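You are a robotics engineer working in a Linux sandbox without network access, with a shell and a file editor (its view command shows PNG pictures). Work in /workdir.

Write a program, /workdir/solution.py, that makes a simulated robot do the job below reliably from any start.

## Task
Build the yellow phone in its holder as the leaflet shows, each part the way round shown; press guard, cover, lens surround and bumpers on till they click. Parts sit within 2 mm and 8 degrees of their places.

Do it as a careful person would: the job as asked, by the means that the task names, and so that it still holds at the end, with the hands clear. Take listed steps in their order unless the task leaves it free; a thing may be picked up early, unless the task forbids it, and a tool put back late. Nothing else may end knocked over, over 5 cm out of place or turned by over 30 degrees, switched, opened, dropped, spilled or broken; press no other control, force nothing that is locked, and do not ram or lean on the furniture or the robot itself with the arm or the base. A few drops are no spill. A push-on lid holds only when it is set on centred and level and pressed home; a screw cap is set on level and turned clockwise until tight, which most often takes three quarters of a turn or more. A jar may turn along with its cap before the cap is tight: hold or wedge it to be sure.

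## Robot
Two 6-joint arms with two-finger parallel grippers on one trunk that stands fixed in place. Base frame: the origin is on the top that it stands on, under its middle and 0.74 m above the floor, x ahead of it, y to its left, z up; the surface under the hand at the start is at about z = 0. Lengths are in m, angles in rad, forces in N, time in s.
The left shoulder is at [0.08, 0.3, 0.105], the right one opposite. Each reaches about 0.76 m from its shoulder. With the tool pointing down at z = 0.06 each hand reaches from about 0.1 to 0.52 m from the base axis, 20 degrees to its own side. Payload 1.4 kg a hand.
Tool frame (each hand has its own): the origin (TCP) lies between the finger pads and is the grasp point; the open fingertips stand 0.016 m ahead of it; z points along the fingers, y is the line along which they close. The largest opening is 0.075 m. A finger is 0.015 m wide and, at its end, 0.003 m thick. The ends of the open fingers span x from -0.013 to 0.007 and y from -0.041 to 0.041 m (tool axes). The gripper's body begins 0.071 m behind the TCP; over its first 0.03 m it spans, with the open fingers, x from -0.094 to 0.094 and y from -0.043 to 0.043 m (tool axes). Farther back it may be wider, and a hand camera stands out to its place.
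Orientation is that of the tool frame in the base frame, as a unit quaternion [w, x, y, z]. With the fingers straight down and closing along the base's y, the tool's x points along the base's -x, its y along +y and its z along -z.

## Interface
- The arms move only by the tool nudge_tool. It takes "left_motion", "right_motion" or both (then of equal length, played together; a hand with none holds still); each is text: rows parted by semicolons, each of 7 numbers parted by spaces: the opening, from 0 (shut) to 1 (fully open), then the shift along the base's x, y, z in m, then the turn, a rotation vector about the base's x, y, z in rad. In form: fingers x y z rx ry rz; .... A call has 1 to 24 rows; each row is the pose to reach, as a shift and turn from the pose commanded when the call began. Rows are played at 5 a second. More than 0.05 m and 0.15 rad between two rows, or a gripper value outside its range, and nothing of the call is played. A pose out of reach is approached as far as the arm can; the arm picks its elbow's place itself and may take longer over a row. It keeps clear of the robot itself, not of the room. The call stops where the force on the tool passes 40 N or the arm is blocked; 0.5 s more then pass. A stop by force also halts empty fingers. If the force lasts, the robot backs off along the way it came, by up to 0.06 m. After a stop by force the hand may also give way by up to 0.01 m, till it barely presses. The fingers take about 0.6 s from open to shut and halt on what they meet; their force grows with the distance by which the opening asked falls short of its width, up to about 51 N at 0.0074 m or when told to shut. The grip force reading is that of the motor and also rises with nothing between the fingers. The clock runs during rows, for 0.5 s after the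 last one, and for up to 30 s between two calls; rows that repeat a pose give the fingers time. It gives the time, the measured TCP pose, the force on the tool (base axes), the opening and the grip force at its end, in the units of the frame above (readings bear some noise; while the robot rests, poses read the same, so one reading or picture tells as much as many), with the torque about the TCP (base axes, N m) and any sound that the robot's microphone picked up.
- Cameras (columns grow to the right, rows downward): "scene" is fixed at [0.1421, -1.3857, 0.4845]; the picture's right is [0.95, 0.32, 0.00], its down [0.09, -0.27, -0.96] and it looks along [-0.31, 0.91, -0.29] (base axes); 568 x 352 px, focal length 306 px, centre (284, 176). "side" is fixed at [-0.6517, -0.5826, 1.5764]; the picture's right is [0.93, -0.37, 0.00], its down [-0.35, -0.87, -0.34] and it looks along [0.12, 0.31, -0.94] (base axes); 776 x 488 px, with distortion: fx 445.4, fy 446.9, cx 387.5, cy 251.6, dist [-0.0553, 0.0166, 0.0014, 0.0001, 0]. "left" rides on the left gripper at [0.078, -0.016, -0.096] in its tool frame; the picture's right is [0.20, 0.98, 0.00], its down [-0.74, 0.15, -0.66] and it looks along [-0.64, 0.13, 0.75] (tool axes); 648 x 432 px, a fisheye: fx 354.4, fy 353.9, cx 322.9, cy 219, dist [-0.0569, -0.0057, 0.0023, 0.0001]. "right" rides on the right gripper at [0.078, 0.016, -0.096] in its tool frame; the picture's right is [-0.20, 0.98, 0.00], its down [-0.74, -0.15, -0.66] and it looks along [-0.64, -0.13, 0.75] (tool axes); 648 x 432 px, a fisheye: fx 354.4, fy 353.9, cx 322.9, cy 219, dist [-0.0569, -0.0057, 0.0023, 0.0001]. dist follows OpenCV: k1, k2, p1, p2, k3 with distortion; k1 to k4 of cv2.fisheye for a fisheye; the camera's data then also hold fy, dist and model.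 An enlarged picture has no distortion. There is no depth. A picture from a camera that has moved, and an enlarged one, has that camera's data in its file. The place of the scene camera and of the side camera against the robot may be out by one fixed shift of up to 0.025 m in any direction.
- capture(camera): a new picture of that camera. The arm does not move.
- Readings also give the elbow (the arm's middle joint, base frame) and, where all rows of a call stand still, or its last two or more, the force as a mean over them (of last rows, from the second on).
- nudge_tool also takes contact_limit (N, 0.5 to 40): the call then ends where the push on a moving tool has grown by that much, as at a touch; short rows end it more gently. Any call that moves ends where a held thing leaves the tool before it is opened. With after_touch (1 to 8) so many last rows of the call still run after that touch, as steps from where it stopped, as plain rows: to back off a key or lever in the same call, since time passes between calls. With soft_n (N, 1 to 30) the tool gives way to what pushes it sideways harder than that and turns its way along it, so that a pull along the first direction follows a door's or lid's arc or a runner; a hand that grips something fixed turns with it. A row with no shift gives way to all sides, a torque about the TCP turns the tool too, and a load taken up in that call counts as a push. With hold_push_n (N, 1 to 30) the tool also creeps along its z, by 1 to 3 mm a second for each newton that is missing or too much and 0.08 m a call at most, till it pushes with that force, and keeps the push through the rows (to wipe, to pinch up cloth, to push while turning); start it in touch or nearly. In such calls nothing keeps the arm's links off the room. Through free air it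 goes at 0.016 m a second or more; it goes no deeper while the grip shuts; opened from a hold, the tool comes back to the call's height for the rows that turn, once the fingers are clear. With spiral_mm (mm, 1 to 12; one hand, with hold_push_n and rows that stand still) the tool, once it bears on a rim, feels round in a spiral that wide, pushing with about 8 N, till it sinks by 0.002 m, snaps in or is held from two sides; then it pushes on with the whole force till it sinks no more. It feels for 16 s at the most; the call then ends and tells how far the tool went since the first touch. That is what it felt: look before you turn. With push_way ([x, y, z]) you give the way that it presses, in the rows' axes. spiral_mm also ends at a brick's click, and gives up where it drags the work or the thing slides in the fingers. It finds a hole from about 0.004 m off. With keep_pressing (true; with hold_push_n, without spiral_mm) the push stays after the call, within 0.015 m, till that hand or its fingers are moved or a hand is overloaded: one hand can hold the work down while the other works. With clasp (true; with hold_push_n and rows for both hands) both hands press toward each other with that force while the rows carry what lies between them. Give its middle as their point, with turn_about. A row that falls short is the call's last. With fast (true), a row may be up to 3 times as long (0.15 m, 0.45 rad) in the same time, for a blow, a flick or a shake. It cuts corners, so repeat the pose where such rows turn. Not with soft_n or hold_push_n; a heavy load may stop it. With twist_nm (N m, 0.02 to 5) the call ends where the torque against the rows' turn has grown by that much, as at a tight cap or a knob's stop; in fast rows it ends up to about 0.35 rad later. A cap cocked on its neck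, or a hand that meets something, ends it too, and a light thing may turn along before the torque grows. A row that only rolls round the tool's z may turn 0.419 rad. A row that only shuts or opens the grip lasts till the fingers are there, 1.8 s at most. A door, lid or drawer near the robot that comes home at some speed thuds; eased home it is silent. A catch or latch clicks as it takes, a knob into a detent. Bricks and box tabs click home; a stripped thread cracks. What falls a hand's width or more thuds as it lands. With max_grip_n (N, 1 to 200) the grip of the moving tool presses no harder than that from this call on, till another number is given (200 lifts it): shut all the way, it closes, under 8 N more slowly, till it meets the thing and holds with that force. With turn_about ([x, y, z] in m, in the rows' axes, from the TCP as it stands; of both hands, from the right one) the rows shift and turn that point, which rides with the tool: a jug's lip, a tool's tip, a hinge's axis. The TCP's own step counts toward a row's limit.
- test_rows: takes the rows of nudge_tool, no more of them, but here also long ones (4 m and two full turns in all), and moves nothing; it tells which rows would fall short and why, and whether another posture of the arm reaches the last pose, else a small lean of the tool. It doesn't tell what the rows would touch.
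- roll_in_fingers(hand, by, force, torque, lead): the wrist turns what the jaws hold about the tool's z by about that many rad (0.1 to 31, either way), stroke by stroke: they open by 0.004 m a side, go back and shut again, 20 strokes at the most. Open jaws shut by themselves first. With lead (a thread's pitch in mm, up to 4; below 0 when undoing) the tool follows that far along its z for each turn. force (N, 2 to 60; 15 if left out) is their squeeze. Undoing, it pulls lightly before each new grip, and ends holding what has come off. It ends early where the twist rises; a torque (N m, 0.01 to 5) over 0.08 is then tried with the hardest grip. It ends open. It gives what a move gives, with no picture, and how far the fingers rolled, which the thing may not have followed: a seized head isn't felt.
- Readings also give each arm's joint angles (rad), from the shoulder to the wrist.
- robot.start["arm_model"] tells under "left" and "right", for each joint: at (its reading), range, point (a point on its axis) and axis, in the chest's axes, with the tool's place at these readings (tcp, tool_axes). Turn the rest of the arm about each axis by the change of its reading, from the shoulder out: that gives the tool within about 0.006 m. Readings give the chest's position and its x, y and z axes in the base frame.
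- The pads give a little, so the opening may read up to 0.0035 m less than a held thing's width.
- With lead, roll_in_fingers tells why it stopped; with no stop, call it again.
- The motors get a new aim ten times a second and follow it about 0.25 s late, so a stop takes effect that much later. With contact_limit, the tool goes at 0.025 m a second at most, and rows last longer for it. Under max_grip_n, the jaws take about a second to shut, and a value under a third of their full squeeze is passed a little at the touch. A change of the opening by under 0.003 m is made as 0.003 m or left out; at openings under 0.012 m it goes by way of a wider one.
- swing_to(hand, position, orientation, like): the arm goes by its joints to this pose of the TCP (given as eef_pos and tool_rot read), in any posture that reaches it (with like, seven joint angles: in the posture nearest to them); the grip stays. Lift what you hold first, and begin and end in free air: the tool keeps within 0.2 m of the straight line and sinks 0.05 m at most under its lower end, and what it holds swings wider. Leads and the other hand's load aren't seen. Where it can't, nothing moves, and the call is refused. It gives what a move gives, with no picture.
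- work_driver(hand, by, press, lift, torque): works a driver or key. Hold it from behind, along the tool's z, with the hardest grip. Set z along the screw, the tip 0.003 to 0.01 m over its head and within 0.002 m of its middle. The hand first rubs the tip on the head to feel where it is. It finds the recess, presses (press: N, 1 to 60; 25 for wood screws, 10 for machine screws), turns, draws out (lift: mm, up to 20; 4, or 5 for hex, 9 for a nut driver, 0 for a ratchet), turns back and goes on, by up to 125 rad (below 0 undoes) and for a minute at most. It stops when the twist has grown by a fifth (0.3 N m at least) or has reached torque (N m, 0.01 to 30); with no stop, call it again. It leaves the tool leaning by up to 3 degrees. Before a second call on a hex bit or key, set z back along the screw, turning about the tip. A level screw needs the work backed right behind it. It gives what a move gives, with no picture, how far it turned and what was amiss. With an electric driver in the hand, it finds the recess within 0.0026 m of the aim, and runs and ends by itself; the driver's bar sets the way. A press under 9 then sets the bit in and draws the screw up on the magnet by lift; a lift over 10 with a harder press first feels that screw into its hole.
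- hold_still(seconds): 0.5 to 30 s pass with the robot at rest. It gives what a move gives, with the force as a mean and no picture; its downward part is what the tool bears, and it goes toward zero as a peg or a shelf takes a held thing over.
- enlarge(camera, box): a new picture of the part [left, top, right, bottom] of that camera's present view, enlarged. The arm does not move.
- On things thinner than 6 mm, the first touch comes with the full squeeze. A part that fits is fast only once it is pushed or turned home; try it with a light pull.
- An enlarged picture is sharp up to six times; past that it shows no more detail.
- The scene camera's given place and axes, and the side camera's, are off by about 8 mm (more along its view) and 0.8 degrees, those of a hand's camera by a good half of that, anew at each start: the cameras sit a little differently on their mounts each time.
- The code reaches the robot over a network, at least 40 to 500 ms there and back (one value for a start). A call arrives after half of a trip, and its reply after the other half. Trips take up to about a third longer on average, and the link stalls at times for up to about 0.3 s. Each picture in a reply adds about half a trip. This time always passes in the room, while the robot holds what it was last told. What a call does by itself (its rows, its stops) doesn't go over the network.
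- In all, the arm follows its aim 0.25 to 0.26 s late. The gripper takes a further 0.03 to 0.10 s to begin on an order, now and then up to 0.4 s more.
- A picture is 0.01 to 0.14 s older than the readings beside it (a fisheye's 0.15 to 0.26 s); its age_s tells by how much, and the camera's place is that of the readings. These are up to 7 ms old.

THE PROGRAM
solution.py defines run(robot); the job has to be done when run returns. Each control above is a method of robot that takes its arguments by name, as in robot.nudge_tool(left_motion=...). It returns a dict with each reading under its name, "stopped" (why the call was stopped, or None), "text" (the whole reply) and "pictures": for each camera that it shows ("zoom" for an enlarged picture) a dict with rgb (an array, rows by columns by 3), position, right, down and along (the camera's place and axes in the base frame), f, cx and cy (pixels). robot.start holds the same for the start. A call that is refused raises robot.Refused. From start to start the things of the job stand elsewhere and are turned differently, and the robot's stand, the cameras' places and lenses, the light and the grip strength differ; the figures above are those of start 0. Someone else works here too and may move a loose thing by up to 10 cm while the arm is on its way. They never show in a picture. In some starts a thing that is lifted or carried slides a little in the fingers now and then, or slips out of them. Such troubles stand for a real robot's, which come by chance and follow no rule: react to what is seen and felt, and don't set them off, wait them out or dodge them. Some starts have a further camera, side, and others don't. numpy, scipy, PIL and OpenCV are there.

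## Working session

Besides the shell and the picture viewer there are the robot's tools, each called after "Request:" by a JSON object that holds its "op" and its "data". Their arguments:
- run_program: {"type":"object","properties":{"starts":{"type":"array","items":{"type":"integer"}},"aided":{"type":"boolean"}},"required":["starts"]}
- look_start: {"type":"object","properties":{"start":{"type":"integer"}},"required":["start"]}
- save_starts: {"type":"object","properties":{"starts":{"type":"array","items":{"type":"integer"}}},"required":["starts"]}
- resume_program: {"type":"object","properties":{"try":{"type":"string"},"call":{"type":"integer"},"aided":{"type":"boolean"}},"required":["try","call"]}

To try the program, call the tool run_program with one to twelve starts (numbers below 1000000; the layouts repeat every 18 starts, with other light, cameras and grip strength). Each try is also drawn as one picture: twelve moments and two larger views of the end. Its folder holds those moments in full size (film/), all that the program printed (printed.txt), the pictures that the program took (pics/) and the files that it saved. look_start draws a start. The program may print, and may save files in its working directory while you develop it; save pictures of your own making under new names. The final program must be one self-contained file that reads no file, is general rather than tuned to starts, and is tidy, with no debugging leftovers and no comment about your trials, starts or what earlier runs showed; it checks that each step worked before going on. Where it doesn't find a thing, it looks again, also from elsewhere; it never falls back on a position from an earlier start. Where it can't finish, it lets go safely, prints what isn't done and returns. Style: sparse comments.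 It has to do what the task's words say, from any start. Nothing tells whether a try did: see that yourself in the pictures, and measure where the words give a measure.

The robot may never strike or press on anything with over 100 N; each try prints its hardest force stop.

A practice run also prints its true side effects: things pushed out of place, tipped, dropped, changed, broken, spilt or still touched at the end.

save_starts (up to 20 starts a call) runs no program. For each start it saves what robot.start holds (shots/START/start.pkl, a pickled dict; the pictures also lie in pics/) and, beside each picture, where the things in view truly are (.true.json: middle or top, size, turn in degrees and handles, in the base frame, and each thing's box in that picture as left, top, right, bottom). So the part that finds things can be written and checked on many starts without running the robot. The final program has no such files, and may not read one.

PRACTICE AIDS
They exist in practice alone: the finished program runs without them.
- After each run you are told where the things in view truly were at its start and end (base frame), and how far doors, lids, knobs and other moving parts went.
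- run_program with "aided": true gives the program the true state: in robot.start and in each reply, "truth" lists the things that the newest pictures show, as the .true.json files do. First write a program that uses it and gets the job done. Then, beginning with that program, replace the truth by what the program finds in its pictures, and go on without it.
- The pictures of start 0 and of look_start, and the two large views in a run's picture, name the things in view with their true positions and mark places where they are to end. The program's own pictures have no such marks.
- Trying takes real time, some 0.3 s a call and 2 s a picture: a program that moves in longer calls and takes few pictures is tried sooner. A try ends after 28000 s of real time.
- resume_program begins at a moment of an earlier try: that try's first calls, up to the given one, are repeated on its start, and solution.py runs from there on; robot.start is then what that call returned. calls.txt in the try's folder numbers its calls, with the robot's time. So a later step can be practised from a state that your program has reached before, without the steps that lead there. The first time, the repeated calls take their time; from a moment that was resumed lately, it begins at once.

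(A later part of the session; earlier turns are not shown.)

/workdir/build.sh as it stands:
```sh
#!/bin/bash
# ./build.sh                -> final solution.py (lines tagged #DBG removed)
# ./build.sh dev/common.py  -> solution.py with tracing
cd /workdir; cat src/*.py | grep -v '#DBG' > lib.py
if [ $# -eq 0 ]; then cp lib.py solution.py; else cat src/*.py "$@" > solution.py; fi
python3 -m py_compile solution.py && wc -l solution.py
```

```bash
cd /workdir; ./build.sh; sed -n 24,480p solution.py
```

```text
2361 solution.py
class Lost(Exception):
    """Nothing more is left to try."""


class Slipped(Trouble):
    """What was held has left the fingers."""


def turn(v):
    """Rotation matrices of rotation vectors."""
    v = np.asarray(v, float)
    angle = np.linalg.norm(v, axis=-1)[..., None, None] + 1e-12
    k = np.cross(np.eye(3), v[..., None, :]) / angle
    return np.eye(3) + np.sin(angle) * k + (1 - np.cos(angle)) * k @ k


def rotvec(R):
    return Rotation.from_matrix(R.reshape(-1, 3, 3)).as_rotvec().reshape(R.shape[:-1])


def pose(p=(0, 0, 0), R=np.eye(3)):
    p, R = np.asarray(p, float), np.asarray(R, float)
    T = np.zeros(np.broadcast_shapes(p.shape[:-1], R.shape[:-2]) + (4, 4))
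    T[..., :3, :3], T[..., :3, 3], T[..., 3, 3] = R, p, 1
    return T


inv = np.linalg.inv


def apply(T, points):
    return np.asarray(points, float) @ T[:3, :3].T + T[:3, 3]


def shifted(T, shift=(0, 0, 0), spin=(0, 0, 0)):
    """T shifted, and turned about its own origin, in the outer axes."""
    return pose(T[..., :3, 3] + shift, turn(spin) @ T[..., :3, :3])


def gap(A, B):
    """The shift and the turn that lead from B to A."""
    return np.concatenate([A[..., :3, 3] - B[..., :3, 3],
                           rotvec(A[..., :3, :3] @ np.swapaxes(B[..., :3, :3], -1, -2))], -1)


def norm(v):
    return np.linalg.norm(v, axis=-1)


def unit(v):
    return v / (norm(v)[..., None] + 1e-12)


def tilt_of(T):
    return np.arccos(np.clip(T[2, 2], -1, 1))


def doubt_in(T, shifts, turns):
    """A covariance from spreads (mm, degrees) along the axes of T."""
    R = np.kron(np.eye(2), T[:3, :3])
    return R * np.r_[shifts, np.array(turns) * DEG] ** 2 @ R.T


def solid(points):
    """The planes of the points' convex hull."""
    return np.unique(ConvexHull(points).equations.round(5), axis=0)


def box(x0, x1, y0, y1, z0, z1):
    return np.array([[-1, 0, 0, x0], [1, 0, 0, -x1], [0, -1, 0, y0], [0, 1, 0, -y1],
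                     [0, 0, -1, z0], [0, 0, 1, -z1]], float)


def placed(solids, T):
    return [s @ inv(T) for s in solids]


def clearance(points, solids):
    """How far the points lie outside the solids; below 0 inside."""
    out = np.full(points.shape[:-1], 99.0)
    for s in solids:
        out = np.minimum(out, (points @ s[:, :3].T + s[:, 3]).max(-1))
    return out


def hidden(points, eye, solids, skin=0.0):
    """Which points have one of the solids between them and the eye."""
    out = np.zeros(len(points), bool)
    ray = unit(eye - points)
    for s in solids:
        speed = ray @ s[:, :3].T + 1e-9
        t = -(points @ s[:, :3].T + s[:, 3] + skin) / speed
        out |= np.maximum(np.where(speed < 0, t, 0).max(1), 0) < np.where(speed > 0, t, 1e9).min(1)
    return out


class Block:
    """An upright block with rounded corners; a flat one is a mark on the block under it."""

    def __init__(self, size, z, colour, at=(0, 0), corner=0.0, bevel=0.0, hollow=False):
        self.half, self.z, self.at = np.array(size, float) / 2, z, np.array(at, float)
        self.corner, self.bevel = max(corner, bevel), bevel
        self.colour, self.hollow = colour, hollow

    def outline(self, step):
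        """Points round the block, with their outward normals and the length each stands for."""
        rows = []
        core = self.half - self.corner
        for k in range(4):
            out = turn(Z * k * np.pi / 2)[:2, 0]
            along = np.array([-out[1], out[0]])
            depth, reach = abs(out) @ self.half, abs(along) @ core
            n = int(np.ceil(2 * reach / step - 1e-6))
            for t in (np.arange(n) + 0.5) / max(n, 1) * 2 - 1:
                rows.append([*(out * depth + along * reach * t), *out, 2 * reach / n])
            n = int(np.ceil(self.corner * np.pi / 2 / min(step, 2.0))) if self.corner > 0.8 else 0
            for a in (k + (np.arange(n) + 0.5) / max(n, 1)) * np.pi / 2:
                d = np.array([np.cos(a), np.sin(a)])
                rows.append([*((out + along) * core + d * self.corner), *d, self.corner * np.pi / 2 / n])
        rows = np.array(rows)
        flat = np.zeros((len(rows), 1))
        return np.hstack([rows[:, :2] + self.at, flat]), np.hstack([rows[:, 2:4], flat]), rows[:, 4]

    def planes(self):
        a = np.arange(0, 360, 22.5 if self.corner > 2 else 45 if self.corner > 0.8 else 90) * DEG
        n = np.c_[np.cos(a), np.sin(a)]
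        reach = abs(n) @ (self.half - self.corner) + self.corner + n @ self.at
        return np.vstack([np.c_[n, 0 * a, -reach], [0, 0, -1, self.z[0]], [0, 0, 1, -self.z[1]]])

    def hull(self):
        if self.corner > 0.8:
            ring = self.outline(2 * self.half.max())[0]
        else:
            ring = np.array([(*(self.at + self.half * (i, j)), 0) for i in (1, -1) for j in (1, -1)])
        return np.vstack([ring + Z * z for z in self.z])

    def covers(self, points):
        q = np.maximum(abs(points[:, :2] - self.at) - self.half + self.corner, 0)
        return norm(q) <= self.corner + 1e-6


class Shape:
    """Edges, coloured surface points and solids of a thing made of blocks."""

    def __init__(self, blocks, step=1.0, patch=1.2, walls=None):
        self.blocks = blocks
        self.solids = walls or [b.planes() for b in blocks if b.z[1] > b.z[0] and not b.hollow]
        self.skin = 0.12 + 0.3 * max(b.bevel for b in blocks)
        self.edges = np.vstack([e for i in range(len(blocks)) for e in self.block_edges(i, step)])
        self.faces = np.vstack([f for i in range(len(blocks)) for f in self.block_faces(i, patch)])

    def block_edges(self, i, step):
        """Rows of: point, the normals of both faces, radius, kind, block."""
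        b = self.blocks[i]
        P, N, _ = b.outline(step)
        N = -N if b.hollow else N
        up = np.tile(Z, (len(P), 1))

        def rows(points, n1, n2, radius, kind):
            return np.c_[points, n1, n2, np.tile([radius, kind, i], (len(points), 1))]

        if b.z[0] == b.z[1]:
            yield rows(P + Z * b.z[1], up, N, 0, FOOT)
            return
        yield rows(P - N * b.bevel + Z * (b.z[1] - b.bevel), up, N, b.bevel, RIDGE)
        if i == 0:
            yield rows(P - N * b.bevel + Z * (b.z[0] + b.bevel), -up, N, b.bevel, RIDGE)
        else:
            yield rows(P + Z * b.z[0], N, up, 0, FOOT)
        heights = np.arange(b.z[0] + 1, b.z[1] - 0.7, step)[:, None]
        if len(heights) and not b.hollow:
            for sx, sy in ((1, 1), (1, -1), (-1, 1), (-1, -1)):
                axis = np.r_[b.at + (b.half - b.corner) * (sx, sy), 0] + heights * Z
                yield rows(axis, 0 * axis + sx * X, 0 * axis + sy * Y, b.corner, RIDGE)

    def block_faces(self, i, step):
        """Rows of: point, normal, area, colour."""
        b = self.blocks[i]
        if b.colour is None:
            yield np.zeros((0, 8))
            return

        def rows(points, normal, area):
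            return np.c_[points, normal + 0 * points, area + 0 * points[:, 0], np.full(len(points), b.colour)]

        n = np.ceil(2 * b.half / step).astype(int)
        grid = (np.mgrid[:n[0], :n[1]].reshape(2, -1).T + 0.5) / n * 2 * b.half - b.half + b.at
        grid = np.c_[grid, np.zeros(len(grid))]
        grid = grid[b.covers(grid)]
        top = grid
        for later in self.blocks[i + 1:]:
            if later.hollow:
                grid = grid[~later.covers(grid)]
            if later.z[1] >= b.z[1] >= later.z[0]:
                top = top[~later.covers(top)]
        yield rows(top + Z * b.z[1], Z, np.prod(2 * b.half / n))
        if i == 0:
            yield rows(grid + Z * b.z[0], -Z, np.prod(2 * b.half / n))
        height = b.z[1] - b.z[0]
        P, N, length = b.outline(step)
        for k in range(levels := int(np.ceil(height / step))):
            yield rows(P + Z * (b.z[0] + height * (k + 0.5) / levels), N, length * height / levels)

    def visible_edges(self, T, eye, others=()):
        """Points, tangents, a direction out of the thing, whether on its silhouette, and rows."""
        eye_here = apply(inv(T), eye)
        E = self.edges
        P, n1, n2, radius = E[:, :3], E[:, 3:6], E[:, 6:9], E[:, 9:10]
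        ray = unit(eye_here - P)
        f1, f2 = (ray * n1).sum(1), (ray * n2).sum(1)
        tangent = np.cross(n1, n2)
        ridge = E[:, 10] == RIDGE
        rim = ridge & (f1 * f2 < 0)
        crease = ridge & (np.minimum(f1, f2) > 0.12) & (radius[:, 0] < 0.9)
        out = unit(np.cross(tangent, ray))
        out *= np.sign((out * np.where(rim[:, None], n1 + n2, n2 - n1 * ridge[:, None])).sum(1))[:, None]
        out[~ridge] *= np.sign((out * (n2 * (n1[:, 2:] > 0.5) + n1 * (n1[:, 2:] < 0.5))).sum(1))[~ridge, None]
        P = P + radius * np.where(rim[:, None], out, unit(n1 + n2))
        rows = np.flatnonzero(rim | crease | (~ridge & (f1 > 0.1)))
        rows = rows[~hidden(P[rows], eye_here, self.solids, self.skin)]
        rows = rows[~hidden(apply(T, P[rows]), eye, others)]
        R = T[:3, :3].T
        return apply(T, P[rows]), tangent[rows] @ R, out[rows] @ R, rim[rows], rows

    def visible_faces(self, T, eye, others=()):
        """Points, the area that each shows, its colour and how far it faces up."""
        eye_here = apply(inv(T), eye)
        F = self.faces
        facing = (unit(eye_here - F[:, :3]) * F[:, 3:6]).sum(1)
        rows = np.flatnonzero(facing > 0.05)
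        rows = rows[~hidden(F[rows, :3], eye_here, self.solids, 0.12)]
        rows = rows[~hidden(apply(T, F[rows, :3]), eye, others)]
        return apply(T, F[rows, :3]), F[rows, 6] * facing[rows], F[rows, 7].astype(int), F[rows, 3:6] @ T[2, :3]


RIDGE, FOOT = 0, 1


class View:
    """A picture with its camera's pose in the work axes."""

    def __init__(self, picture, T):
        self.rgb, self.T = picture.get('rgb'), T
        self.f = np.array([picture['f'], picture.get('fy', picture['f'])])
        self.centre = np.array([picture['cx'], picture['cy']]) - 0.5
        self.dist = picture.get('dist')

    @property
    def eye(self):
        return self.T[:3, 3]

    def project(self, points):
        v = (points - self.eye) @ self.T[:3, :3]
        if self.dist is None:
            return v[..., :2] / np.maximum(v[..., 2:], 1e-3) * self.f + self.centre
        r = norm(v[..., :2]) + 1e-9
        a = np.arctan2(r, v[..., 2])
        a = a * np.polyval([*self.dist[::-1], 1], np.minimum(a * a, 2))
        return v[..., :2] * (a / r)[..., None] * self.f + self.centre

    def inside(self, uv, margin=2):
        return ((uv >= margin) & (uv < np.array(self.rgb.shape[1::-1]) - 1 - margin)).all(-1)

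    def sees(self, points):
        return self.inside(self.project(points)) & (unit(points - self.eye) @ self.T[:3, 2] > 0.62)

    def pixels_per_mm(self, point):
        across = unit(np.cross(point - self.eye, self.T[:3, 1]))
        return norm(self.project(point + across) - self.project(point))

    def smooth(self, sigma):
        return self.blurred(min(max(round(2 * sigma) / 2, 0.7), 8))

    @lru_cache(8)
    def blurred(self, sigma):
        return cv2.GaussianBlur(self.rgb.astype(np.float32), (0, 0), sigma)

    def from_above(self, middle, size, mm):
        """The picture laid on a level plane; gives colours, the cells' points and which are seen."""
        axes = [np.arange(-s / 2, s / 2 + 1e-6, mm) for s in size]
        points = np.stack(np.meshgrid(*axes, [0], indexing='ij'), -1)[:, :, 0] + middle
        image = self.smooth(0.4 * mm * self.f[0] / norm(middle - self.eye))
        return sample(image, self.project(points)), points, self.sees(points)


def sample(image, uv):
    """Interpolated image values at a table of pixel positions."""
    return cv2.remap(image, np.ascontiguousarray(uv, np.float32), None, cv2.INTER_LINEAR,
                     borderMode=cv2.BORDER_REPLICATE)


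def yellowness(rgb):
    return (rgb[..., 0] + rgb[..., 1]) / 2 - rgb[..., 2] - 2 * np.maximum(0, rgb[..., 0] - 1.6 * rgb[..., 1])


def find_edges(view, points, tangents, outward, reach, contrast, grain=0.0):
    """For each model point the best step in the picture across its edge, within reach (mm)."""
    uv = view.project(points)
    along = unit(view.project(points + 0.1 * tangents) - uv)
    normal = along[:, ::-1] * (1, -1)
    normal *= np.sign(((view.project(points + 0.1 * outward) - uv) * normal).sum(1))[:, None]
    scale = view.pixels_per_mm(points.mean(0))
    span = max(reach * scale, 1.5)
    step = max(0.5, span / 12, grain * scale)
    s = np.arange(-round(span / step) - 4, round(span / step) + 5) * step
    line = uv[:, None] + normal[:, None] * s[:, None]
    image = view.smooth(1.3 * step)
    stride = along[:, None] * max(1.2, (0.2 + 3 * grain) * scale)
    profile = sum(sample(image, line + k * stride) for k in (-1, 0, 1)) / 3
    strength = contrast(profile[:, :-6], profile[:, 3:-3], profile[:, 6:])
    s = s[3:-3]
    peak = np.zeros_like(strength)
    inner = strength[:, 1:-1]
    peak[:, 1:-1] = np.maximum(inner, 0) * ((inner >= strength[:, 2:]) & (inner >= strength[:, :-2]))
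    best = np.clip((np.sqrt(peak) * (1 - 0.5 * (s / s[-1]) ** 2)).argmax(1), 1, len(s) - 2)
    i = np.arange(len(uv))
    a, b, c = strength[i, best - 1], strength[i, best], strength[i, best + 1]
    offset = s[best] + step * np.clip(0.5 * (a - c) / np.minimum(a - 2 * b + c, -1e-3), -0.5, 0.5)
    seen = view.inside(line[:, 0]) & view.inside(line[:, -1])
    return uv + normal * offset[:, None], normal, peak[i, best] * seen, seen, scale


class Fit:
    """A pose refined on picture edges, with its information matrix and the share of edges met."""

    def __init__(self, view, edges, T, doubt, reaches, prior=None, grain=0.0):
        prior = T if prior is None else prior
        stiffness = np.diag(np.asarray(doubt, float) ** -2) if np.ndim(doubt) == 1 else inv(doubt)
        self.T, self.support, self.count, self.information = T, 0.0, 0, np.zeros((6, 6))
        for reach in reaches:
            points, tangents, outward, trust, contrast = edges(self.T)
            if len(points) < 8:
                break
            found, normal, strength, seen, scale = find_edges(view, points, tangents, outward, reach, contrast, grain)
            body = apply(inv(self.T), points)
            weight = trust * np.clip((strength - 5) / 20, 0, 1)
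            sigma = max(reach / 4, 0.35 / scale, 0.05)
            for _ in range(4):
                points = apply(self.T, body)
                uv = view.project(points)
                miss = ((found - uv) * normal).sum(1) / scale
                slope = np.stack([((view.project(points + 0.01 * e) - uv) * normal).sum(1)
                                  for e in np.eye(3)], 1) / (0.01 * scale)
                J = np.hstack([slope, np.cross(points - self.T[:3, 3], slope)])
                w = weight / (1 + (miss / (1.5 * sigma)) ** 2) ** 2 / (3 * sigma) ** 2
                self.information = J.T * w @ J
                move = np.linalg.solve(self.information + stiffness,
                                       J.T @ (w * miss) + stiffness @ gap(prior, self.T))
                self.T = shifted(self.T, move[:3], move[3:])
            met = (strength > 9) & (abs(miss) < max(0.2, 0.8 / scale))
            self.count = int(met.sum())
            self.support = (trust * met).sum() / max((trust * seen).sum(), 1)
        self.covariance = inv(self.information + stiffness)


MAT_TOP, FLOOR, PARTITION, LEDGE, RIM = 9.0, 13.3, 17.2, 21.7, 23.5
MAT = Block((320, 500), (0, MAT_TOP), None, at=(10, 0), corner=10)
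OUTER = Block((66, 140), (MAT_TOP, RIM), None, corner=8.1)
INNER = Block((60.06, 134.72), (LEDGE, RIM), None, corner=5.67)
BAY = Block((56.4, 130.4), (PARTITION, LEDGE), None)
HOLDER = [Block((94, 76), (MAT_TOP, 20), None), Block((46, 168), (MAT_TOP, 20), None)]
WALLS = [box(*sorted((x * s, 33 * s)), -66, 66, 0, z) for s in (1, -1) for x, z in ((28.2, LEDGE), (30, RIM))] + [
    box(-29, 29, *sorted((y * s, 70 * s)), 0, z) for s in (1, -1) for y, z in ((65.2, LEDGE), (67.4, RIM))]
STAND, LEAFLET_FOOT, LEAFLET_LEAN = 16.0, 6.5, 0.72
# A finger's sections: height above its end, front, back and thickness.
FINGER = np.array([(0, 5.6, -5.6, 2.8), (0.85, 5.6, -5.6, 2.82), (21.85, 5.6, -24, 6.75), (76, 26, -42, 30)])
# The hand's profile farther up, from the fingers' backs round to the camera: x, height, reach beside the opening.
PROFILE = np.array([(-33, 32, 11), (-42, 41, 14), (-52, 48, 17), (-62, 54, 20), (-72, 58, 21), (-82, 61, 23),
                    (-96, 65, 25), (-96, 120, 25), (-50, 70, 27), (8, 36, 13), (9, 55, 20), (12, 78, 30),
                    (45, 108, 20), (78, 97, 20), (100, 108, 20)])


def rim_edges(eye, covered):
    """Points of the yellow rim's outline, with their normals."""
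    P, N, _ = OUTER.outline(1.5)
    far = ((eye - P) * N).sum(1) < 0
    Q, M, _ = INNER.outline(1.5)
    wall_shows = (((eye - Q) * M).sum(1) < 0) & (not covered)
    return np.vstack([np.c_[P + Z * RIM, N][far], np.c_[Q + Z * np.where(wall_shows, LEDGE, RIM)[:, None], -M]])


def mat_edges(eye):
    P, N, _ = MAT.outline(5.0)
    near = ((eye - P) * N).sum(1) > 0
    return np.c_[P + Z * (MAT_TOP - 0.8 * near)[:, None], N][abs(N).max(1) > 0.999]


def grid_lines():
    """Points of the lines printed on the mat, with their normals."""
    rows = []
    for across, along, i in ((X, Y, 0), (Y, X, 1)):
        spans = MAT.half - 20
        for line in np.arange(-spans[i], spans[i] + 1, 20):
            for t in np.arange(-spans[1 - i] + 2.5, spans[1 - i], 5):
                rows.append([*(across * line + along * t + (*MAT.at, MAT_TOP)), *across])
    rows = np.array(rows)
    return rows[~Block((100, 170), (0, 0), None).covers(rows)]


GRID = grid_lines()


def rig_contrast(kind):
    """How clearly a picture shows the rim (kind 0), the mat's edge (1) or a grid line (2)."""
    def contrast(inner, middle, outer):
        step = inner - outer
        sides = np.minimum(inner[..., 1], outer[..., 1])
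        on_mat = middle[..., 2] > 1.3 * middle[..., 0]
        line = 900 * (sides - middle[..., 1]) / (sides + 20) * on_mat * (norm(step) < 15)
        return np.choose(kind[:, None], [yellowness(inner) - yellowness(outer), step[..., 2] - step[..., 0], line])
    return contrast


def finger_section(up):
    return [np.interp(up, FINGER[:, 0], column) for column in FINGER.T[1:]]


def finger_edges(opening):
    """The fingers' outline as their own camera sees it, in the tool's axes."""
    rows = []
    for s in (1, -1):
        def corner(rear, outer, up):
            up += FINGER[1, 0]
            front, back, thick = finger_section(up)
            return np.array([back if rear else front - 0.015 * up, s * (opening / 2 + outer * thick), -up])
        for a, b, out, n in ((corner(0, 1, 1.5), corner(0, 1, 17), s * Y, 16),
                             (corner(1, 0, 2), corner(1, 0, 18), -s * Y, 16),
                             (corner(1, 0, 0) + X, corner(0, 0, 0) - X, -s * Y, 10),
                             (corner(0, 0.45, 0), corner(0, 0.8, 0), Z, 5)):
            rows += [np.r_[p, unit(b - a), out] for p in np.linspace(a, b, n)]
    return np.hsplit(np.array(rows), 3)


def finger_hulls(opening, margin):
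    """The corners of the fingers' lower and upper halves, in the tool's axes."""
    corners = [[(x, opening / 2 + y, margin - up) for x in (front + margin, back - margin) for y in (-margin, thick + margin)]
               for up, front, back, thick in FINGER[1:]]
    return [np.array(corners[i] + corners[i + 1]) * (1, side, 1) for i in (0, 1) for side in (1, -1)]


def finger_solids(opening, margin=0.0):
    return [solid(points) for points in finger_hulls(opening, margin)] + [box(-20, 30, -70, 70, -140, -72)]


def hand_points(width, opening, margin):
    """Points round the room that the hand takes while it opens from one width to another."""
    rows = []
    for up in (0, 1, 2, 3.5, 5.5, 8, 12, 17, 24):
        front, back, thick = finger_section(up)
        xs = np.linspace(back - margin, front + margin, 8 if up < 1 else 5)
        ys = np.linspace(width / 2 + 0.3, opening / 2 + thick + margin, 4 if up < 1 else 3)
        rows += [(x, side * y, -up) for x in xs for y in ys for side in (1, -1)
                 if up < 1 or x in xs[[0, -1]] or y == ys[-1]]
    return np.array(rows + [(x, y * (opening / 2 + side + margin), margin - up)
                            for x, up, side in PROFILE for y in np.linspace(-1, 1, 7)])
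```

```bash
cd /workdir; cat src/f_locate.py src/h_bench.py | grep -v '#DBG'; sed -n 1,334p src/i_sight.py | grep -v '#DBG'
```

```text
def find_phone(arm):
    """Candidates for the phone's pose in the present axes, from the yellow ring in a wide view."""
    view = arm.look()
    mm = 2.0
    colours, points, seen = view.from_above(arm.tool[:3, 3] * (1, 1, 0) + Z * RIM, (700, 700), mm)
    yellow = np.clip(yellowness(colours) / 60 - 0.5, 0, 1) * seen
    yellow = cv2.GaussianBlur(yellow.astype(np.float32), (0, 0), 1.2)
    grid = np.stack(np.mgrid[-45:46, -45:46, :1], -1).reshape(-1, 3) * mm
    found = []
    for yaw in np.arange(-90, 90, 6) * DEG:
        depth = clearance(grid @ turn(Z * yaw), [OUTER.planes()[:-2]]).reshape(91, 91)
        ring, beside = abs(depth + 2) < 4, (depth < -10) | (abs(depth - 12) < 4)
        match = cv2.filter2D(yellow, -1, ring / ring.sum() - beside / beside.sum(), borderType=cv2.BORDER_CONSTANT)
        cell = np.unravel_index(match.argmax(), match.shape)
        found.append((match.max(), pose(points[cell] * (1, 1, 0), turn(Z * yaw))))
    return view, [T for _, T in sorted(found, key=lambda f: -f[0])[:4]]


def facing(arm, point, height, rolls, leans=(0, 0.2, -0.25, 0.4, -0.5, 0.6, 0.8)):
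    """Tool poses that point at the point from that far, with the least lean for each roll; then lesser ones."""
    way = point - arm.shoulder
    bearing = turn(Z * np.arctan2(way[1], way[0]))
    distances = sorted({height, 70, 100, 150}, key=lambda distance: abs(distance - height))
    for distance, beyond, roll in product(distances, (0, 25, 60), rolls):
        R = bearing @ turn(-Y * np.array(leans)[:, None]) @ turn(Z * roll) @ DOWN
        poses = pose(point + beyond * bearing[:, 0] - R[:, :, 2] * distance, R)
        clear = arm.relief.lift(poses, hand_points(0, OPEN, 0), COVER_TOP) < -8
        yield from poses[(arm.ease(poses, OPEN) > 0.06) & clear & arm.unhidden(poses, point)][:1]


def tiles(arm, robot):
    """Points and rolls for views that together show an arm's side of the bench, and the table round its foot."""
    grid = [np.array([x, y * arm.out, MAT_TOP]) for y in (0, 140, 280) for x in (155, 25, -105, -235)]
    grid = [(point, 0) for point in grid if apply(inv(robot), point)[0] > 175 and norm(point - arm.shoulder) > 190]
    ring = [(165, 410, 0), (215, 290, 0), (130, 345, -1.5), (125, 270, 1.5), (130, 175, 1.5), (150, 60, 0)]
    return grid + [(apply(robot, (x, y * arm.out, MAT_TOP)), roll * arm.out) for x, y, roll in ring]


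def park(arm):
    if not arm.parked:
        if arm.tool[2, 3] < 70:
            arm.rise(80 - arm.tool[2, 3], pace=25)
        aside = pose((270, 440 * arm.out, 135), turn(Z * 0.6 * arm.out) @ turn(-0.2 * Y) @ DOWN)
        arm.travel(arm.true_pose(arm.chain.inverse(aside)[0], arm.errors), OPEN, rest=0)
        arm.parked = True


def settle_in(arm):
    """Finds the phone, and learns where the arm, its camera and its fingers truly are."""
    reaches = (12, 8, 5, 3, 1.5, 1, 0.7)
    fingers_found = False
    for x, y, yaw in ((270, 110, -0.65), (300, 250, -0.2), (200, 20, -1.0), (380, 150, -0.4)) * 2:
        arm.travel(pose((x, y * arm.out, 130), turn(Z * yaw * arm.out) @ DOWN), OPEN)
        fingers_found = fingers_found or arm.find_fingers()
        view, candidates = find_phone(arm)
        fits = []
        for T in candidates:
            arm.base = inv(T)
            view.T = arm.camera
            fits.append((arm.fit_rig(view, [15] * 3 + [4 * DEG] * 3, reaches), arm.base))
        fit, arm.base = max(fits, key=lambda f: f[0].count)
        if fingers_found and fit.support > 0.7 and fit.count > 150:
            break
        arm.base = pose()
    else:
        raise Trouble(f'the {arm.side} hand did not find the phone')
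    whole = fit.T @ inv(arm.read)
    spin = turn(Z * np.arctan2(whole[1, 0], whole[0, 0]))
    arm.base = pose((fit.T[:3, 3] - spin @ arm.read[:3, 3]) * (1, 1, 0), spin)
    arm.note_sighting(fit)
    for y, height, roll, lean in ((30, 50, 0, 0.45), (40, 50, 1.2, 0), (40, 45, 0, 0), (20, 55, -1.2, 0)):
        T = next(facing(arm, np.array([0, y * arm.out, RIM]), height, [roll], lean + np.array([0, 0.2, 0.4])), None)
        if T is not None:
            arm.travel(T)
            fit = arm.fit_rig(arm.look(), [6] * 3 + [1.5 * DEG] * 3, reaches)
            if fit.support > 0.7:
                arm.note_sighting(fit)


class Part:
    def __init__(self, kind, T):
        self.kind, self.T, self.seated = kind, T, False
        self.worth = self.share = self.support = 0.0
        self.covariance = None

    @property
    def middle(self):
        return apply(self.T, self.kind.middle)

    @property
    def solids(self):
        return placed(self.kind.shape.solids, self.T)

    @property
    def sure(self):
        return self.seated or self.support > 0.5 and self.worth > 20 * self.kind.radius

    @property
    def flat(self):
        return abs(self.T[2, :3]).max() > 0.9997 or (self.kind is BUMPER and abs(self.T[2, 2]) < 0.025)

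    @property
    def bottom(self):
        return apply(self.T, self.kind.hull)[:, 2].min()

    def overlaps(self, other):
        """Whether two found parts claim the same room."""
        return any((abs(apply(inv(p.T), q.middle) - p.kind.middle) < p.kind.middle + p.kind.size * (0.5, 0.5, 0) + 4).all()
                   for p, q in ((self, other), (other, self)))

    def among(self, parts):
        return any(other.kind is self.kind and self.overlaps(other) for other in parts)


class Relief:
    """The height of everything that is in the hands' way, on a fine grid."""

    CORNER, CELL = np.array([-400, -520]), 0.5

    def __init__(self, z=None):
        self.z = np.zeros((1800, 2080), np.float32) if z is None else z.copy()

    def paint(self, points, height, cut=False):
        cells = (points[:, :2] - self.CORNER) / self.CELL - 0.5
        low = np.clip(cells.min(0).astype(int) - 1, 0, None)
        area = self.z[low[0]:int(cells[:, 0].max()) + 2, low[1]:int(cells[:, 1].max()) + 2]
        if area.size:
            mask = np.zeros(area.shape, np.uint8)
            cv2.fillConvexPoly(mask, cv2.convexHull((16 * (cells - low)[:, ::-1]).astype(np.int32)), 1, shift=4)
            area[mask > 0] = height if cut else np.maximum(area[mask > 0], height)

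    def add(self, part):
        for block in part.kind.shape.blocks:
            if block.z[1] > block.z[0] and not block.hollow:
                points = apply(part.T, block.hull())
                self.paint(points, points[:, 2].max())

    def at(self, points):
        cells = ((points[..., :2] - self.CORNER) / self.CELL).astype(int)
        return self.z[np.clip(cells[..., 0], 0, len(self.z) - 1), np.clip(cells[..., 1], 0, self.z.shape[1] - 1)]

    def lift(self, poses, points, floor=0.0):
        """How far the points, carried by each pose, have to rise to be clear."""
        points = points @ np.swapaxes(poses[..., :3, :3], -1, -2) + poses[..., None, :3, 3]
        return (np.maximum(self.at(points), floor) - points[..., 2]).max(-1)


class Bench:
    """What is known of the work place."""

    def __init__(self):
        self.parts, self.stands, self.leaflet, self.robot = [], [], None, None
        self.fixed = Relief()
        self.fixed.paint(MAT.hull(), MAT_TOP)
        for block in HOLDER + [OUTER]:
            self.fixed.paint(block.hull(), block.z[1])
        self.fixed.paint(INNER.hull(), LEDGE, cut=True)
        self.fixed.paint(BAY.hull(), PARTITION, cut=True)
        for kind in (LOGIC, BATTERY):
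            self.fixed.paint(apply(kind.places[0], kind.hull * 0.95), FLOOR, cut=True)

    def add_robot(self, left, right):
        """Notes the robot's base frame, from the places of its shoulders."""
        across = unit(left - right)
        self.robot = pose((left + right) / 2, np.c_[np.cross(across, Z), across, Z]) @ pose(-60 * X)

    def open_to_view(self, points):
        """Which points lie on the part of the table that is in front of the robot."""
        local = apply(inv(self.robot), points)
        return (local[..., 0] > 55) & (body_distance(local) > -8) & (abs(points[..., 1]) < 420)

    def add_leaflet(self, foot):
        """The leaflet leans back from its foot, away from the robot."""
        self.leaflet = apply(foot, [(LEAFLET_LEAN * max(z - LEAFLET_FOOT, 0), y, z)
                                    for z in np.linspace(0, 265, 40) for y in (-214, 214)])
        for depth in np.arange(0, 190, 1.0):
            self.fixed.paint(apply(foot, [(x, y, 0) for x in (depth - 0.5, 200) for y in (-216, 216)]),
                             LEAFLET_FOOT + 1.04 * depth / LEAFLET_LEAN + 1)

    def lacks(self, kind):
        return sum(part.kind is kind for part in self.parts) < len(kind.places)

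    def loose(self, kind):
        return [part for part in self.parts if part.kind is kind and not part.seated]

    def add(self, part):
        self.parts.append(part)
        raised = not part.kind.chunky and part.T[2, 2] > 0.999 and abs(part.T[2, 3] - STAND) < 1
        if raised and self.fixed.at(part.middle) <= MAT_TOP and not any(
                norm(bar.mean(0) - part.middle) < 0.7 * part.kind.radius for bar in self.stands):
            self.add_stand(part)

    def add_stand(self, part):
        """A flat part that lies raised has two bars under it, which stay."""
        size = part.kind.size[:2]
        long = size == size.max()
        for end in (0.29, -0.29):
            bar = Block(np.where(long, 5, size + (8 if part.kind is SURROUND else -5)), (MAT_TOP - STAND, 0), None,
                        at=long * size * end)
            self.stands.append(apply(part.T, bar.hull()))
            self.fixed.paint(self.stands[-1], STAND)

    def relief(self, *without):
        relief = Relief(self.fixed.z)
        for part in self.parts:
            if part not in without:
                relief.add(part)
        return relief

    def solids(self, near, reach, *without):
        """What may hide things round a point."""
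        solids = [s for part in self.parts if part not in without
                  and norm(part.middle[:2] - near[:2]) < reach + part.kind.radius for s in part.solids]
        if OUTER.covers(near[None])[0] and near[2] < COVER_TOP:
            solids += WALLS
        return solids + [MAT.planes()] * int(near[2] < MAT_TOP - 1)

    def scenery(self, without):
        """Known things as corner points, their colours, and whether they hide all that came before."""
        greys = [DARK, SLATE, SILVER, PALE, WHITE]
        if self.leaflet is not None:
            yield self.leaflet[4:], ALL_COLOURS, False
            yield self.leaflet[:6], greys, False
        for points in self.stands + [block.hull() for block in HOLDER]:
            yield points, greys[2:], False
        yield OUTER.hull(), greys + [ORANGE, AMBER, GOLD], False
        yield BAY.hull()[:4], greys, True
        for kind in (LOGIC, BATTERY):
            yield apply(kind.places[0], kind.body.hull()[:4] * 0.8), greys[2:], True
        for part in sorted(self.parts, key=lambda part: part.middle[2]):
            if part not in without:
                yield apply(part.T, part.kind.hull), part.kind.colours + [SILVER] * (part.kind is BATTERY), False
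                if part.kind is COVER and part.T[2, 2] > 0:
                    yield apply(part.T, COVER.body.hull() * (0.96, 0.98, 1)), [SLATE, DARK], True
                    for stud in COVER.shape.blocks[2:6]:
                        yield apply(part.T, stud.hull()), [SILVER, PALE], False


# Per colour: log brightness against the mat's, log red / green, log blue / green; then their spreads.
TINTS = np.array([
    (-0.05, -0.72, 0.34, 0.35, 0.07, 0.05), (-0.85, -0.06, 0.05, 0.22, 0.07, 0.08), (-0.45, -0.07, 0.05, 0.2, 0.05, 0.05),
    (0.27, -0.05, 0.02, 0.25, 0.05, 0.045), (0.12, 0.04, -0.12, 0.35, 0.035, 0.035), (0.0, -0.03, 0.01, 0.17, 0.05, 0.045),
    (0.47, -0.02, -0.01, 0.18, 0.04, 0.04), (-0.28, 0.82, -0.03, 0.22, 0.15, 0.12), (-0.1, 0.52, -0.95, 0.25, 0.09, 0.24),
    (-0.2, 0.36, -0.68, 0.25, 0.08, 0.2), (-0.12, 0.19, -0.8, 0.25, 0.06, 0.16), (-0.52, -0.92, -0.42, 0.25, 0.17, 0.1),
    (-0.43, -0.48, 0.64, 0.25, 0.1, 0.1)])
BLUE_MAT = 0
ALL_COLOURS = range(len(TINTS))


def tint_density(tint, colour, side):
    """The log density of a colour; side faces are darker, and bluer above the mat."""
    mean, spread = TINTS[colour, :3], np.diag(TINTS[colour, 3:] ** 2)
    if side:
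        bounce = np.array([-0.06, -0.19, 0.14])
        mean, spread = mean + bounce - 0.42 * X, 1.3 * spread + np.outer(bounce, bounce)
    root = np.linalg.cholesky(inv(spread)).T
    far = cv2.transform(tint, np.c_[root, -root @ mean])
    return np.float32(np.log(np.linalg.det(root))) - 4.5 * np.log1p(cv2.transform(far * far, np.ones((1, 3)) / 6))


def measure_tint(view, balance):
    """Brightness and colour of each pixel, freed from the light; the mat in view updates the balance."""
    rgb = view.smooth(0.7)
    small = rgb[4::8, 4::8]
    r, g, b = np.moveaxis(small, -1, 0) + 1
    mat = (g > 1.6 * r) & (b > 1.12 * g) & (b < 1.7 * g) & (g > 40) & (b < 250)
    if mat.sum() > 300:
        balance.append(np.median(small[mat] / g[mat, None], 0))
    gains = ((0.455, 1, 1.43) / np.median(balance, 0)).astype(np.float32)
    r, g, b = np.moveaxis(small * gains, -1, 0) + 1
    table = (abs(r / g - 1.04) < 0.05) & (abs(b / g - 0.88) < 0.05)
    weight = (mat | table).astype(np.float32) + 1e-6
    light = np.log(g / np.where(table, 1.19, 1)).astype(np.float32)
    overall = (light * weight).sum() / weight.sum()
    near = [cv2.GaussianBlur(a, (0, 0), 7) for a in (weight * (light - overall), weight)]
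    light = cv2.resize(overall + near[0] / (near[1] + 0.05), rgb.shape[1::-1])
    logs = np.log(rgb * gains * (120 / np.exp(light))[..., None] + 8) - np.float32(np.log(128))
    return np.minimum(cv2.transform(logs, np.array([[1 / 3] * 3, [1, -1, 0], [0, -1, 1]])), np.float32([0.6, 9, 9]))


def fit_part(view, kind, T, doubt, reaches, others=(), prior=None):
    def edges(T):
        points, tangents, outward, rim, _ = kind.shape.visible_edges(T, view.eye, others)
        return points, tangents, outward, np.where(rim, 1, 0.5), lambda inner, _, outer: norm(
            (inner - outer) * np.sqrt(200 / (inner + outer + 20).mean(-1, keepdims=True)))

    return Fit(view, edges, T, doubt, reaches, prior)


def attitudes(kind, leaning):
    """The orientations to try for a part."""
    if leaning:
        k = np.arange(120) + 0.5
        tips = np.arccos(1 - k / 60)[:, None] * np.c_[np.cos(2.4 * k), np.sin(2.4 * k), 0 * k]
        spins = np.arange(0, 360 / (kind.symmetry or 360), 15) * DEG
        return (turn(tips)[:, None] @ turn(Z * spins[:, None])).reshape(-1, 3, 3)
    sides = [(0 * X, kind.symmetry or 360), (np.pi * X, kind.symmetry or 360)]
    if kind.chunky:
        sides += [(np.pi / 2 * axis, 1) for axis in (X, Y)[:1 + (kind.symmetry == 2)]]
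    step = 10 if kind.radius < 20 else 5
    return np.array([turn(Z * yaw * DEG) @ turn(tip) for tip, n in sides for yaw in np.arange(0, 360 / n, step)])


class Sight:
    """Looks for parts in a view, against what is known to be there already."""
< truncated lines 308-340 >
...ty_like(self.density)
        for side, colour in np.ndindex(self.density.shape[:2]):
            self.evidence[side, colour] = np.clip((self.density[side, colour] - ground) / 3, -1, 1)
        self.evidence[:, :, self.known == sum(1 << c for c in ALL_COLOURS)] = 0
        # Metal that does not face up mirrors whatever is near.
        self.evidence[1, [SILVER, GOLD]] = np.maximum(self.evidence[0, [SILVER, GOLD]], -0.15)
        self.evidence[..., [0, -1], :] = self.evidence[..., [0, -1]] = 0

    def agree(self, colours, up, uv, table=None):
        """The evidence for colours at pixels."""
        h, w = self.known.shape
        u, v = np.clip(uv[..., 0] + 0.5, 0, w - 1).astype(int), np.clip(uv[..., 1] + 0.5, 0, h - 1).astype(int)
        return (self.evidence if table is None else table).ravel()[(((up < 0.8) * len(TINTS) + colours) * h + v) * w + u]

    def clues(self, kind, middle, size):
        """Points whose surroundings show the colours of a part."""
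        axes = [np.arange(-s / 2, s / 2, 1.5) for s in size]
        points = np.stack(np.meshgrid(*axes, [0], indexing='ij'), -1)[:, :, 0] + (*middle[:2], MAT_TOP + 4)
        best = self.evidence[:, kind.colours].astype(np.float32).max((0, 1))
        found = np.maximum(sample(cv2.blur(best, (3, 3)), self.view.project(points)), 0) * self.view.sees(points)
        mean = cv2.GaussianBlur(found.astype(np.float32), (0, 0), kind.radius / 3.3)
        peak = (mean == cv2.dilate(mean, np.ones((int(kind.radius) // 2 * 2 + 1,) * 2))) & (mean > 0.12)
        alone = mean - cv2.GaussianBlur(mean, (0, 0), kind.radius / 1.2)
        peak &= (alone > 0.05) & self.bench.open_to_view(points)
        return points[peak][np.argsort(-alone[peak])]

    def rests(self, kind, point, R):
        """The poses on the ray through a point in which a part, turned by R, rests on something."""
        under = -((kind.hull - kind.middle) @ R[2]).min()
        levels = np.arange(32, -1, -0.25)
        ray = (point - self.view.eye) / (point - self.view.eye)[2]
        ground = self.relief.at(point + ray * (levels + under - point[2])[:, None])
        levels = set(ground[abs(ground - levels) < 0.2])
        if MAT_TOP in levels and not kind.chunky and R[2, 2] > 0.99:
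            levels.add(STAND)
        if np.float32(PARTITION) in levels:
            levels.add(FLOOR)
        return [pose(point + ray * (z + under - point[2]) - R @ kind.middle, R) for z in levels]

    def colour_scores(self, kind, faces, R, point, steps, offsets=0):
        """How much of the picture a part explains, for each step from the point and each orientation."""
        normals = faces[:, 3:6] @ np.swapaxes(R, 1, 2)
        weight = faces[:, 6] * np.maximum(normals @ unit(self.view.eye - point), 0)
        shown = np.argsort(-weight, 1)[:, :len(faces) * 6 // 10]
        uv = self.view.project((faces[shown, :3] - kind.middle) @ np.swapaxes(R, 1, 2) + point + offsets)
        weight, up = np.take_along_axis(weight, shown, 1), np.take_along_axis(normals[..., 2], shown, 1)
        shifts = self.view.project(point + steps) - self.view.project(point)
        return np.array([(weight * self.agree(faces[shown, 7].astype(int), up, uv + s)).sum(1) for s in shifts])

    def lattice(self, n, spread):
        return np.stack(np.mgrid[-n:n + 1, -n:n + 1], -1).reshape(-1, 2) * spread / n @ self.view.T[:3, :2].T

    def guesses(self, kind, point, spread, R, axes, most):
        """The distinct poses near a point that fit the colours best, refined by turns about the axes."""
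        steps = self.lattice(4 if len(R) < 400 else 3, spread)
        scores = self.colour_scores(kind, kind.sparse, R, point, steps)
        least = max(0.6 * scores.max(), 0.03 * np.prod(kind.size[:2]))
        while scores.max() > least and (most := most - 1) >= 0:
            k, m = np.unravel_index(scores.argmax(), scores.shape)
            scores[:, (R * R[m]).sum((1, 2)) > 2.6] = 0
            middle, best = point + steps[k], R[m]
            for size in (1, 0.6, 0.35):
                turns = turn(np.vstack([0 * Z, axes, -axes]) * size * 9 * DEG / max(kind.radius / 15, 1)) @ best
                fine = self.lattice(1, size * spread / 6)
                near = self.colour_scores(kind, kind.shape.faces, turns, middle, fine)
                k, m = np.unravel_index(near.argmax(), near.shape)
                middle, best = middle + fine[k], turns[m]
            yield middle, best

    def judge(self, kind, T, doubt, reaches, prior=None):
        """A part fitted to the edges, with how much of the picture it explains and how well."""
        others = self.hand + self.bench.solids(T[:3, 3], 25 + kind.radius, *self.without)
        fit = fit_part(self.view, kind, T, doubt, reaches, others, prior)
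        part = Part(kind, fit.T)
        part.covariance = fit.covariance
        points, area, colours, up = kind.shape.visible_faces(fit.T, self.view.eye, others)
        uv = self.view.project(points)
        area = area * self.view.inside(uv)
        colour = area @ self.agree(colours, up, uv)
        part.share, part.support = colour / (area.sum() + 0.2 * np.prod(kind.size[:2])), fit.support
        own = np.max([self.agree(c, up, uv, self.density) for c in kind.colours], 0)
        misplaced = (area * (up > 0.8)) @ np.minimum(own - self.agree(colours, up, uv, self.density), 2)
        part.worth = colour - 0.8 * misplaced + 2.5 * fit.count * kind.step * (2 * fit.support - 0.6)
        if not part.flat and np.ptp(self.relief.at(apply(fit.T, 1.2 * kind.hull))) < 1:
            part.worth -= 0.6 * abs(part.worth)  # Nothing is known there that it could lean on.
        if part.middle[0] > MAT.at[0] + MAT.half[0] + 5 and part.bottom > MAT_TOP:
            part.worth = part.support = 0  # Only a drawing in the leaflet.
        return part

    def facing(self, part):
        return unit(self.view.eye - part.middle) @ part.T[:3, 2]

    def closed_end_shows(self, bumper):
        """The closed end of a bumper is of one even colour; the other has the hole."""
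        T = self.laid(BUMPER, bumper.T if self.facing(bumper) > 0 else BUMPER.twins(bumper.T)[0]).T
        angles = np.arange(0, 360, 15)[:, None] * DEG
        rings = np.hstack([np.cos(angles), np.sin(angles), 0 * angles]) * np.array([1, 1.9, 2.8])[:, None, None]
        red = sample(self.view.smooth(0.7), self.view.project(apply(T, rings + BUMPER.size[2] * Z)))[..., 0]
        return np.percentile(red, 12) > 0.76 * np.percentile(red, 85)

    def band_shows(self, motor):
        """The motor has a band across its top, though a glint may hide it; its underside is plain."""
        T = self.laid(MOTOR, min(motor.T, MOTOR.twins(motor.T)[0], key=tilt_of)).T
        points = np.stack(np.meshgrid(np.linspace(-3, 3, 9), (-1.6, 1.6, -3.5, 3.5), MOTOR.size[2]), -1).reshape(2, -1, 3)
        on, beside = np.log(sample(self.view.smooth(0.7), self.view.project(apply(T, points))) + 10).mean(1)
        return norm(on - beside) > 0.06

    def laid(self, kind, T):
        doubt = doubt_in(pose(), (1.5, 1.5, 0.2), (0.2, 0.2, 5))
        return self.judge(kind, T, doubt, kind.step * np.array([2, 1.2, 0.7, 0.4]))

    def lying(self, kind, point, spread, most=3):
        """The best fits of a part that lies flat near a point."""
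        return [self.laid(kind, T) for middle, R in self.guesses(kind, point, spread, attitudes(kind, False), Z[None], most)
                for T in self.rests(kind, middle, R)]

    def follow(self, part, spread, doubt, axis=Z):
        """A part found again near its pose; it may have turned a little about the axis."""
        kind = part.kind
        turns = turn(axis * np.arange(-2, 3)[:, None] * 8 * DEG / max(kind.radius / 15, 1)) @ part.T[:3, :3]
        starts = [part.T] + [pose(middle - R @ kind.middle, R)
                             for middle, R in self.guesses(kind, part.middle, spread, turns, axis[None], 1)]
        reaches = kind.step * np.array([2, 1.2, 0.7, 0.4])
        return by_worth(self.judge(kind, T, doubt, reaches, part.T) for T in starts)[0]

    def propped(self, kind, T):
        """A free fit, moved along the line of sight till the part touches what is under it."""
        T = self.judge(kind, T, doubt_in(pose(), (2, 2, 2), (10, 10, 10)), kind.step * np.array([2.5, 1.6, 1])).T
        ray = unit(apply(T, kind.middle) - self.view.eye)
        poses = shifted(T, np.arange(-25, 25, 0.25)[:, None] * ray)
        T = poses[np.argmax(self.relief.lift(poses, kind.shape.faces[:, :3]) > 0.4)]
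        return self.judge(kind, T, doubt_in(pose(), (1, 1, 0.3), (5, 5, 5)), (1, 0.7, 0.4))

    def tipped(self, kind, middle, R):
        """The middles and orientations in which a part rests on uneven ground, on the same line of sight."""
        under = kind.shape.faces[kind.shape.faces[:, 3:6] @ R[2] < 0.5, :3] - kind.middle
        ray = (middle - self.view.eye) / (middle - self.view.eye)[2]
        rests = []
        for height in (30, 14):
            point, best = middle + ray * (height - middle[2]), R
            for size in (10, 7, 3, 1):
                turns = turn(np.mgrid[-3:4, -3:4, :1].reshape(3, -1).T * size * DEG) @ best
                lifts = self.relief.lift(pose(point, turns), under)
                point, best = point + ray * lifts.min(), turns[lifts.argmin()]
            rests.append((point, best))
        return rests[:1 + (norm(rests[0][0] - rests[1][0]) > 2)]

    def tumbled(self, kind, point, spread, most):
        """Fits of a part that has come to lie askew on other things near a point."""
        found = []
        for start in self.guesses(kind, point, spread, attitudes(kind, False), Z[None], most):
            for middle, R in self.tipped(kind, *start):
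                turns = turn(Z * np.arange(-2, 3)[:, None] * 8 * DEG / max(kind.radius / 25, 1)) @ R
                middle, R = next(self.guesses(kind, middle, spread / 2, turns, np.eye(3), 1), (middle, R))
                found.append(self.propped(kind, pose(middle - R @ kind.middle, R)))
        return found

    def outlines(self, kind, most):
        """Middles and orientations at which edges in the picture trace all four sides of a part's top, on the phone."""
        colours, points, seen = self.view.from_above(Z * RIM, (110, 180), kind.step)
        logs = np.log(colours + 20)
        # Squared, a slope from dark to light counts the same as one from light to dark.
        edge = ((cv2.Sobel(logs, -1, 0, 1) + 1j * cv2.Sobel(logs, -1, 1, 0)) ** 2).sum(-1)
        edge *= seen / (abs(edge) + 0.3)
        half, reach = np.r_[kind.body.half, kind.body.z[1] / 2], int(kind.radius / kind.step) + 4
        R = attitudes(kind, False)
        R = R[R[:, 2, 2] > -0.5]
        scores = np.ones((len(R), *seen.shape), np.float32)
        for score, axes in zip(scores, R):
            u, v = (axes * half / kind.step)[:2, abs(axes[2]) < 0.5].T
            for out, along in ((u, v), (-u, v), (v, u), (-v, u)):
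                side = np.zeros((2 * reach + 1,) * 2, np.float32)
                cv2.line(side, *(np.int32(reach + 0.5 + out + end * along)[::-1] for end in (-0.9, 0.9)), 1)
                met = cv2.GaussianBlur(np.float32((edge / (unit(out) @ (1, 1j)) ** 2).real), (0, 0), 0.8)
                score *= np.maximum(cv2.filter2D(met, -1, side / side.sum()), 0.05)
        best = scores.max(0)
        peaks = np.flatnonzero((best == cv2.dilate(best, np.ones((7, 7)))) & (best > 1e-3))
        for cell in peaks[np.argsort(-best.flat[peaks])][:most]:
            axes = R[scores.reshape(len(R), -1)[:, cell].argmax()]
            yield points.reshape(-1, 3)[cell] - abs(axes[2]) @ half * Z, axes

    def traced(self, kind, near):
        """Fits of a part that lies on the phone, where its colours may not stand out."""
        found = []
        for middle, R in self.outlines(kind, 8) if norm(near[:2]) < 120 else []:
            found += [self.laid(kind, T) for T in self.rests(kind, middle, R)]
            found += [self.propped(kind, pose(middle - R @ kind.middle, R)) for middle, R in self.tipped(kind, middle, R)]
        return found

    def leaning(self, kind, point, most):
        """Fits of a part that stands on the table near a point and leans on the mat's edge."""
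        edge = max(MAT.planes()[:-2], key=lambda plane: plane @ np.r_[point, 1])
        out, away = edge[:3], edge @ np.r_[point, 1]
        if not (kind.chunky and -15 < away < 25):
            return []
        R = attitudes(kind, True)
        body = (kind.shape.edges[::2, :3] - kind.middle) @ np.swapaxes(R, 1, 2)
        across, low = body @ out, body[..., 2].min(1, keepdims=True)
        offsets = -np.where(body[..., 2] < low + MAT_TOP, across, 0).min(1, keepdims=True) * out - (low + MAT_TOP) * Z
        stable = np.where(body[..., 2] < low + 1, across, -9).max(1) > 1
        R, offsets = R[stable], offsets[stable]
        start = np.r_[(point - away * out)[:2], MAT_TOP]
        steps = np.arange(-12, 12.1, 1.2)[:, None] * np.cross(Z, out)
        scores = self.colour_scores(kind, kind.sparse, R, start, steps, offsets[:, None])
        starts = pose(start + steps[scores.argmax(0)] + offsets - R @ kind.middle, R)[np.argsort(-scores.max(0))]
        doubt = doubt_in(pose(), (1.5, 1.5, 0.5), (8, 8, 8))
        return by_worth(self.judge(kind, T, doubt, kind.step * np.array([3, 2, 1.2, 0.7, 0.4]))
                        for T in starts[:most * (scores.max() > 0.04 * np.prod(kind.size[:2]))])

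    def with_twins(self, parts):
        parts = by_worth(parts)
        return by_worth(parts + [self.laid(part.kind, T) for part in parts[:2] for T in part.kind.twins(part.T)])

    def examine(self, kinds, last):
        """Fits of these kinds of part where one was last, best first; leaning ones too if none lies clearly flat."""
        point, spread = last.middle, 4 + last.kind.radius / 8
        found = [self.laid(last.kind, place) for place in last.kind.places if norm(place[:3, 3] - point) < 20]
        found = self.with_twins(found + [part for kind in kinds for part in self.lying(kind, point, spread, 5)])
        if not found or found[0].support < 0.8:
            found += [part for part in sift(self, [last.kind], point, (100, 100)) if part.sure]
            found = by_worth(found)
        if not found or found[0].support < 0.8:
            starts = [(part.kind, part.T) for part in found[:2]] + [
                (last.kind, shifted(last.T, step)) for step in self.lattice(1, 3)] + [
                (kind, pose(middle - R @ kind.middle, R)) for kind in kinds if kind.chunky
                for middle, R in self.guesses(kind, point, spread, attitudes(kind, True), np.eye(3), 10)]
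            found += [self.propped(*start) for start in starts]
            found += [part for kind in kinds for part in self.leaning(kind, point, 40)[:3]]
            found += self.tumbled(last.kind, point, spread, 6) + self.traced(last.kind, point)
        return [part for part in self.with_twins(found) if not part.among(self.bench.parts)]
```

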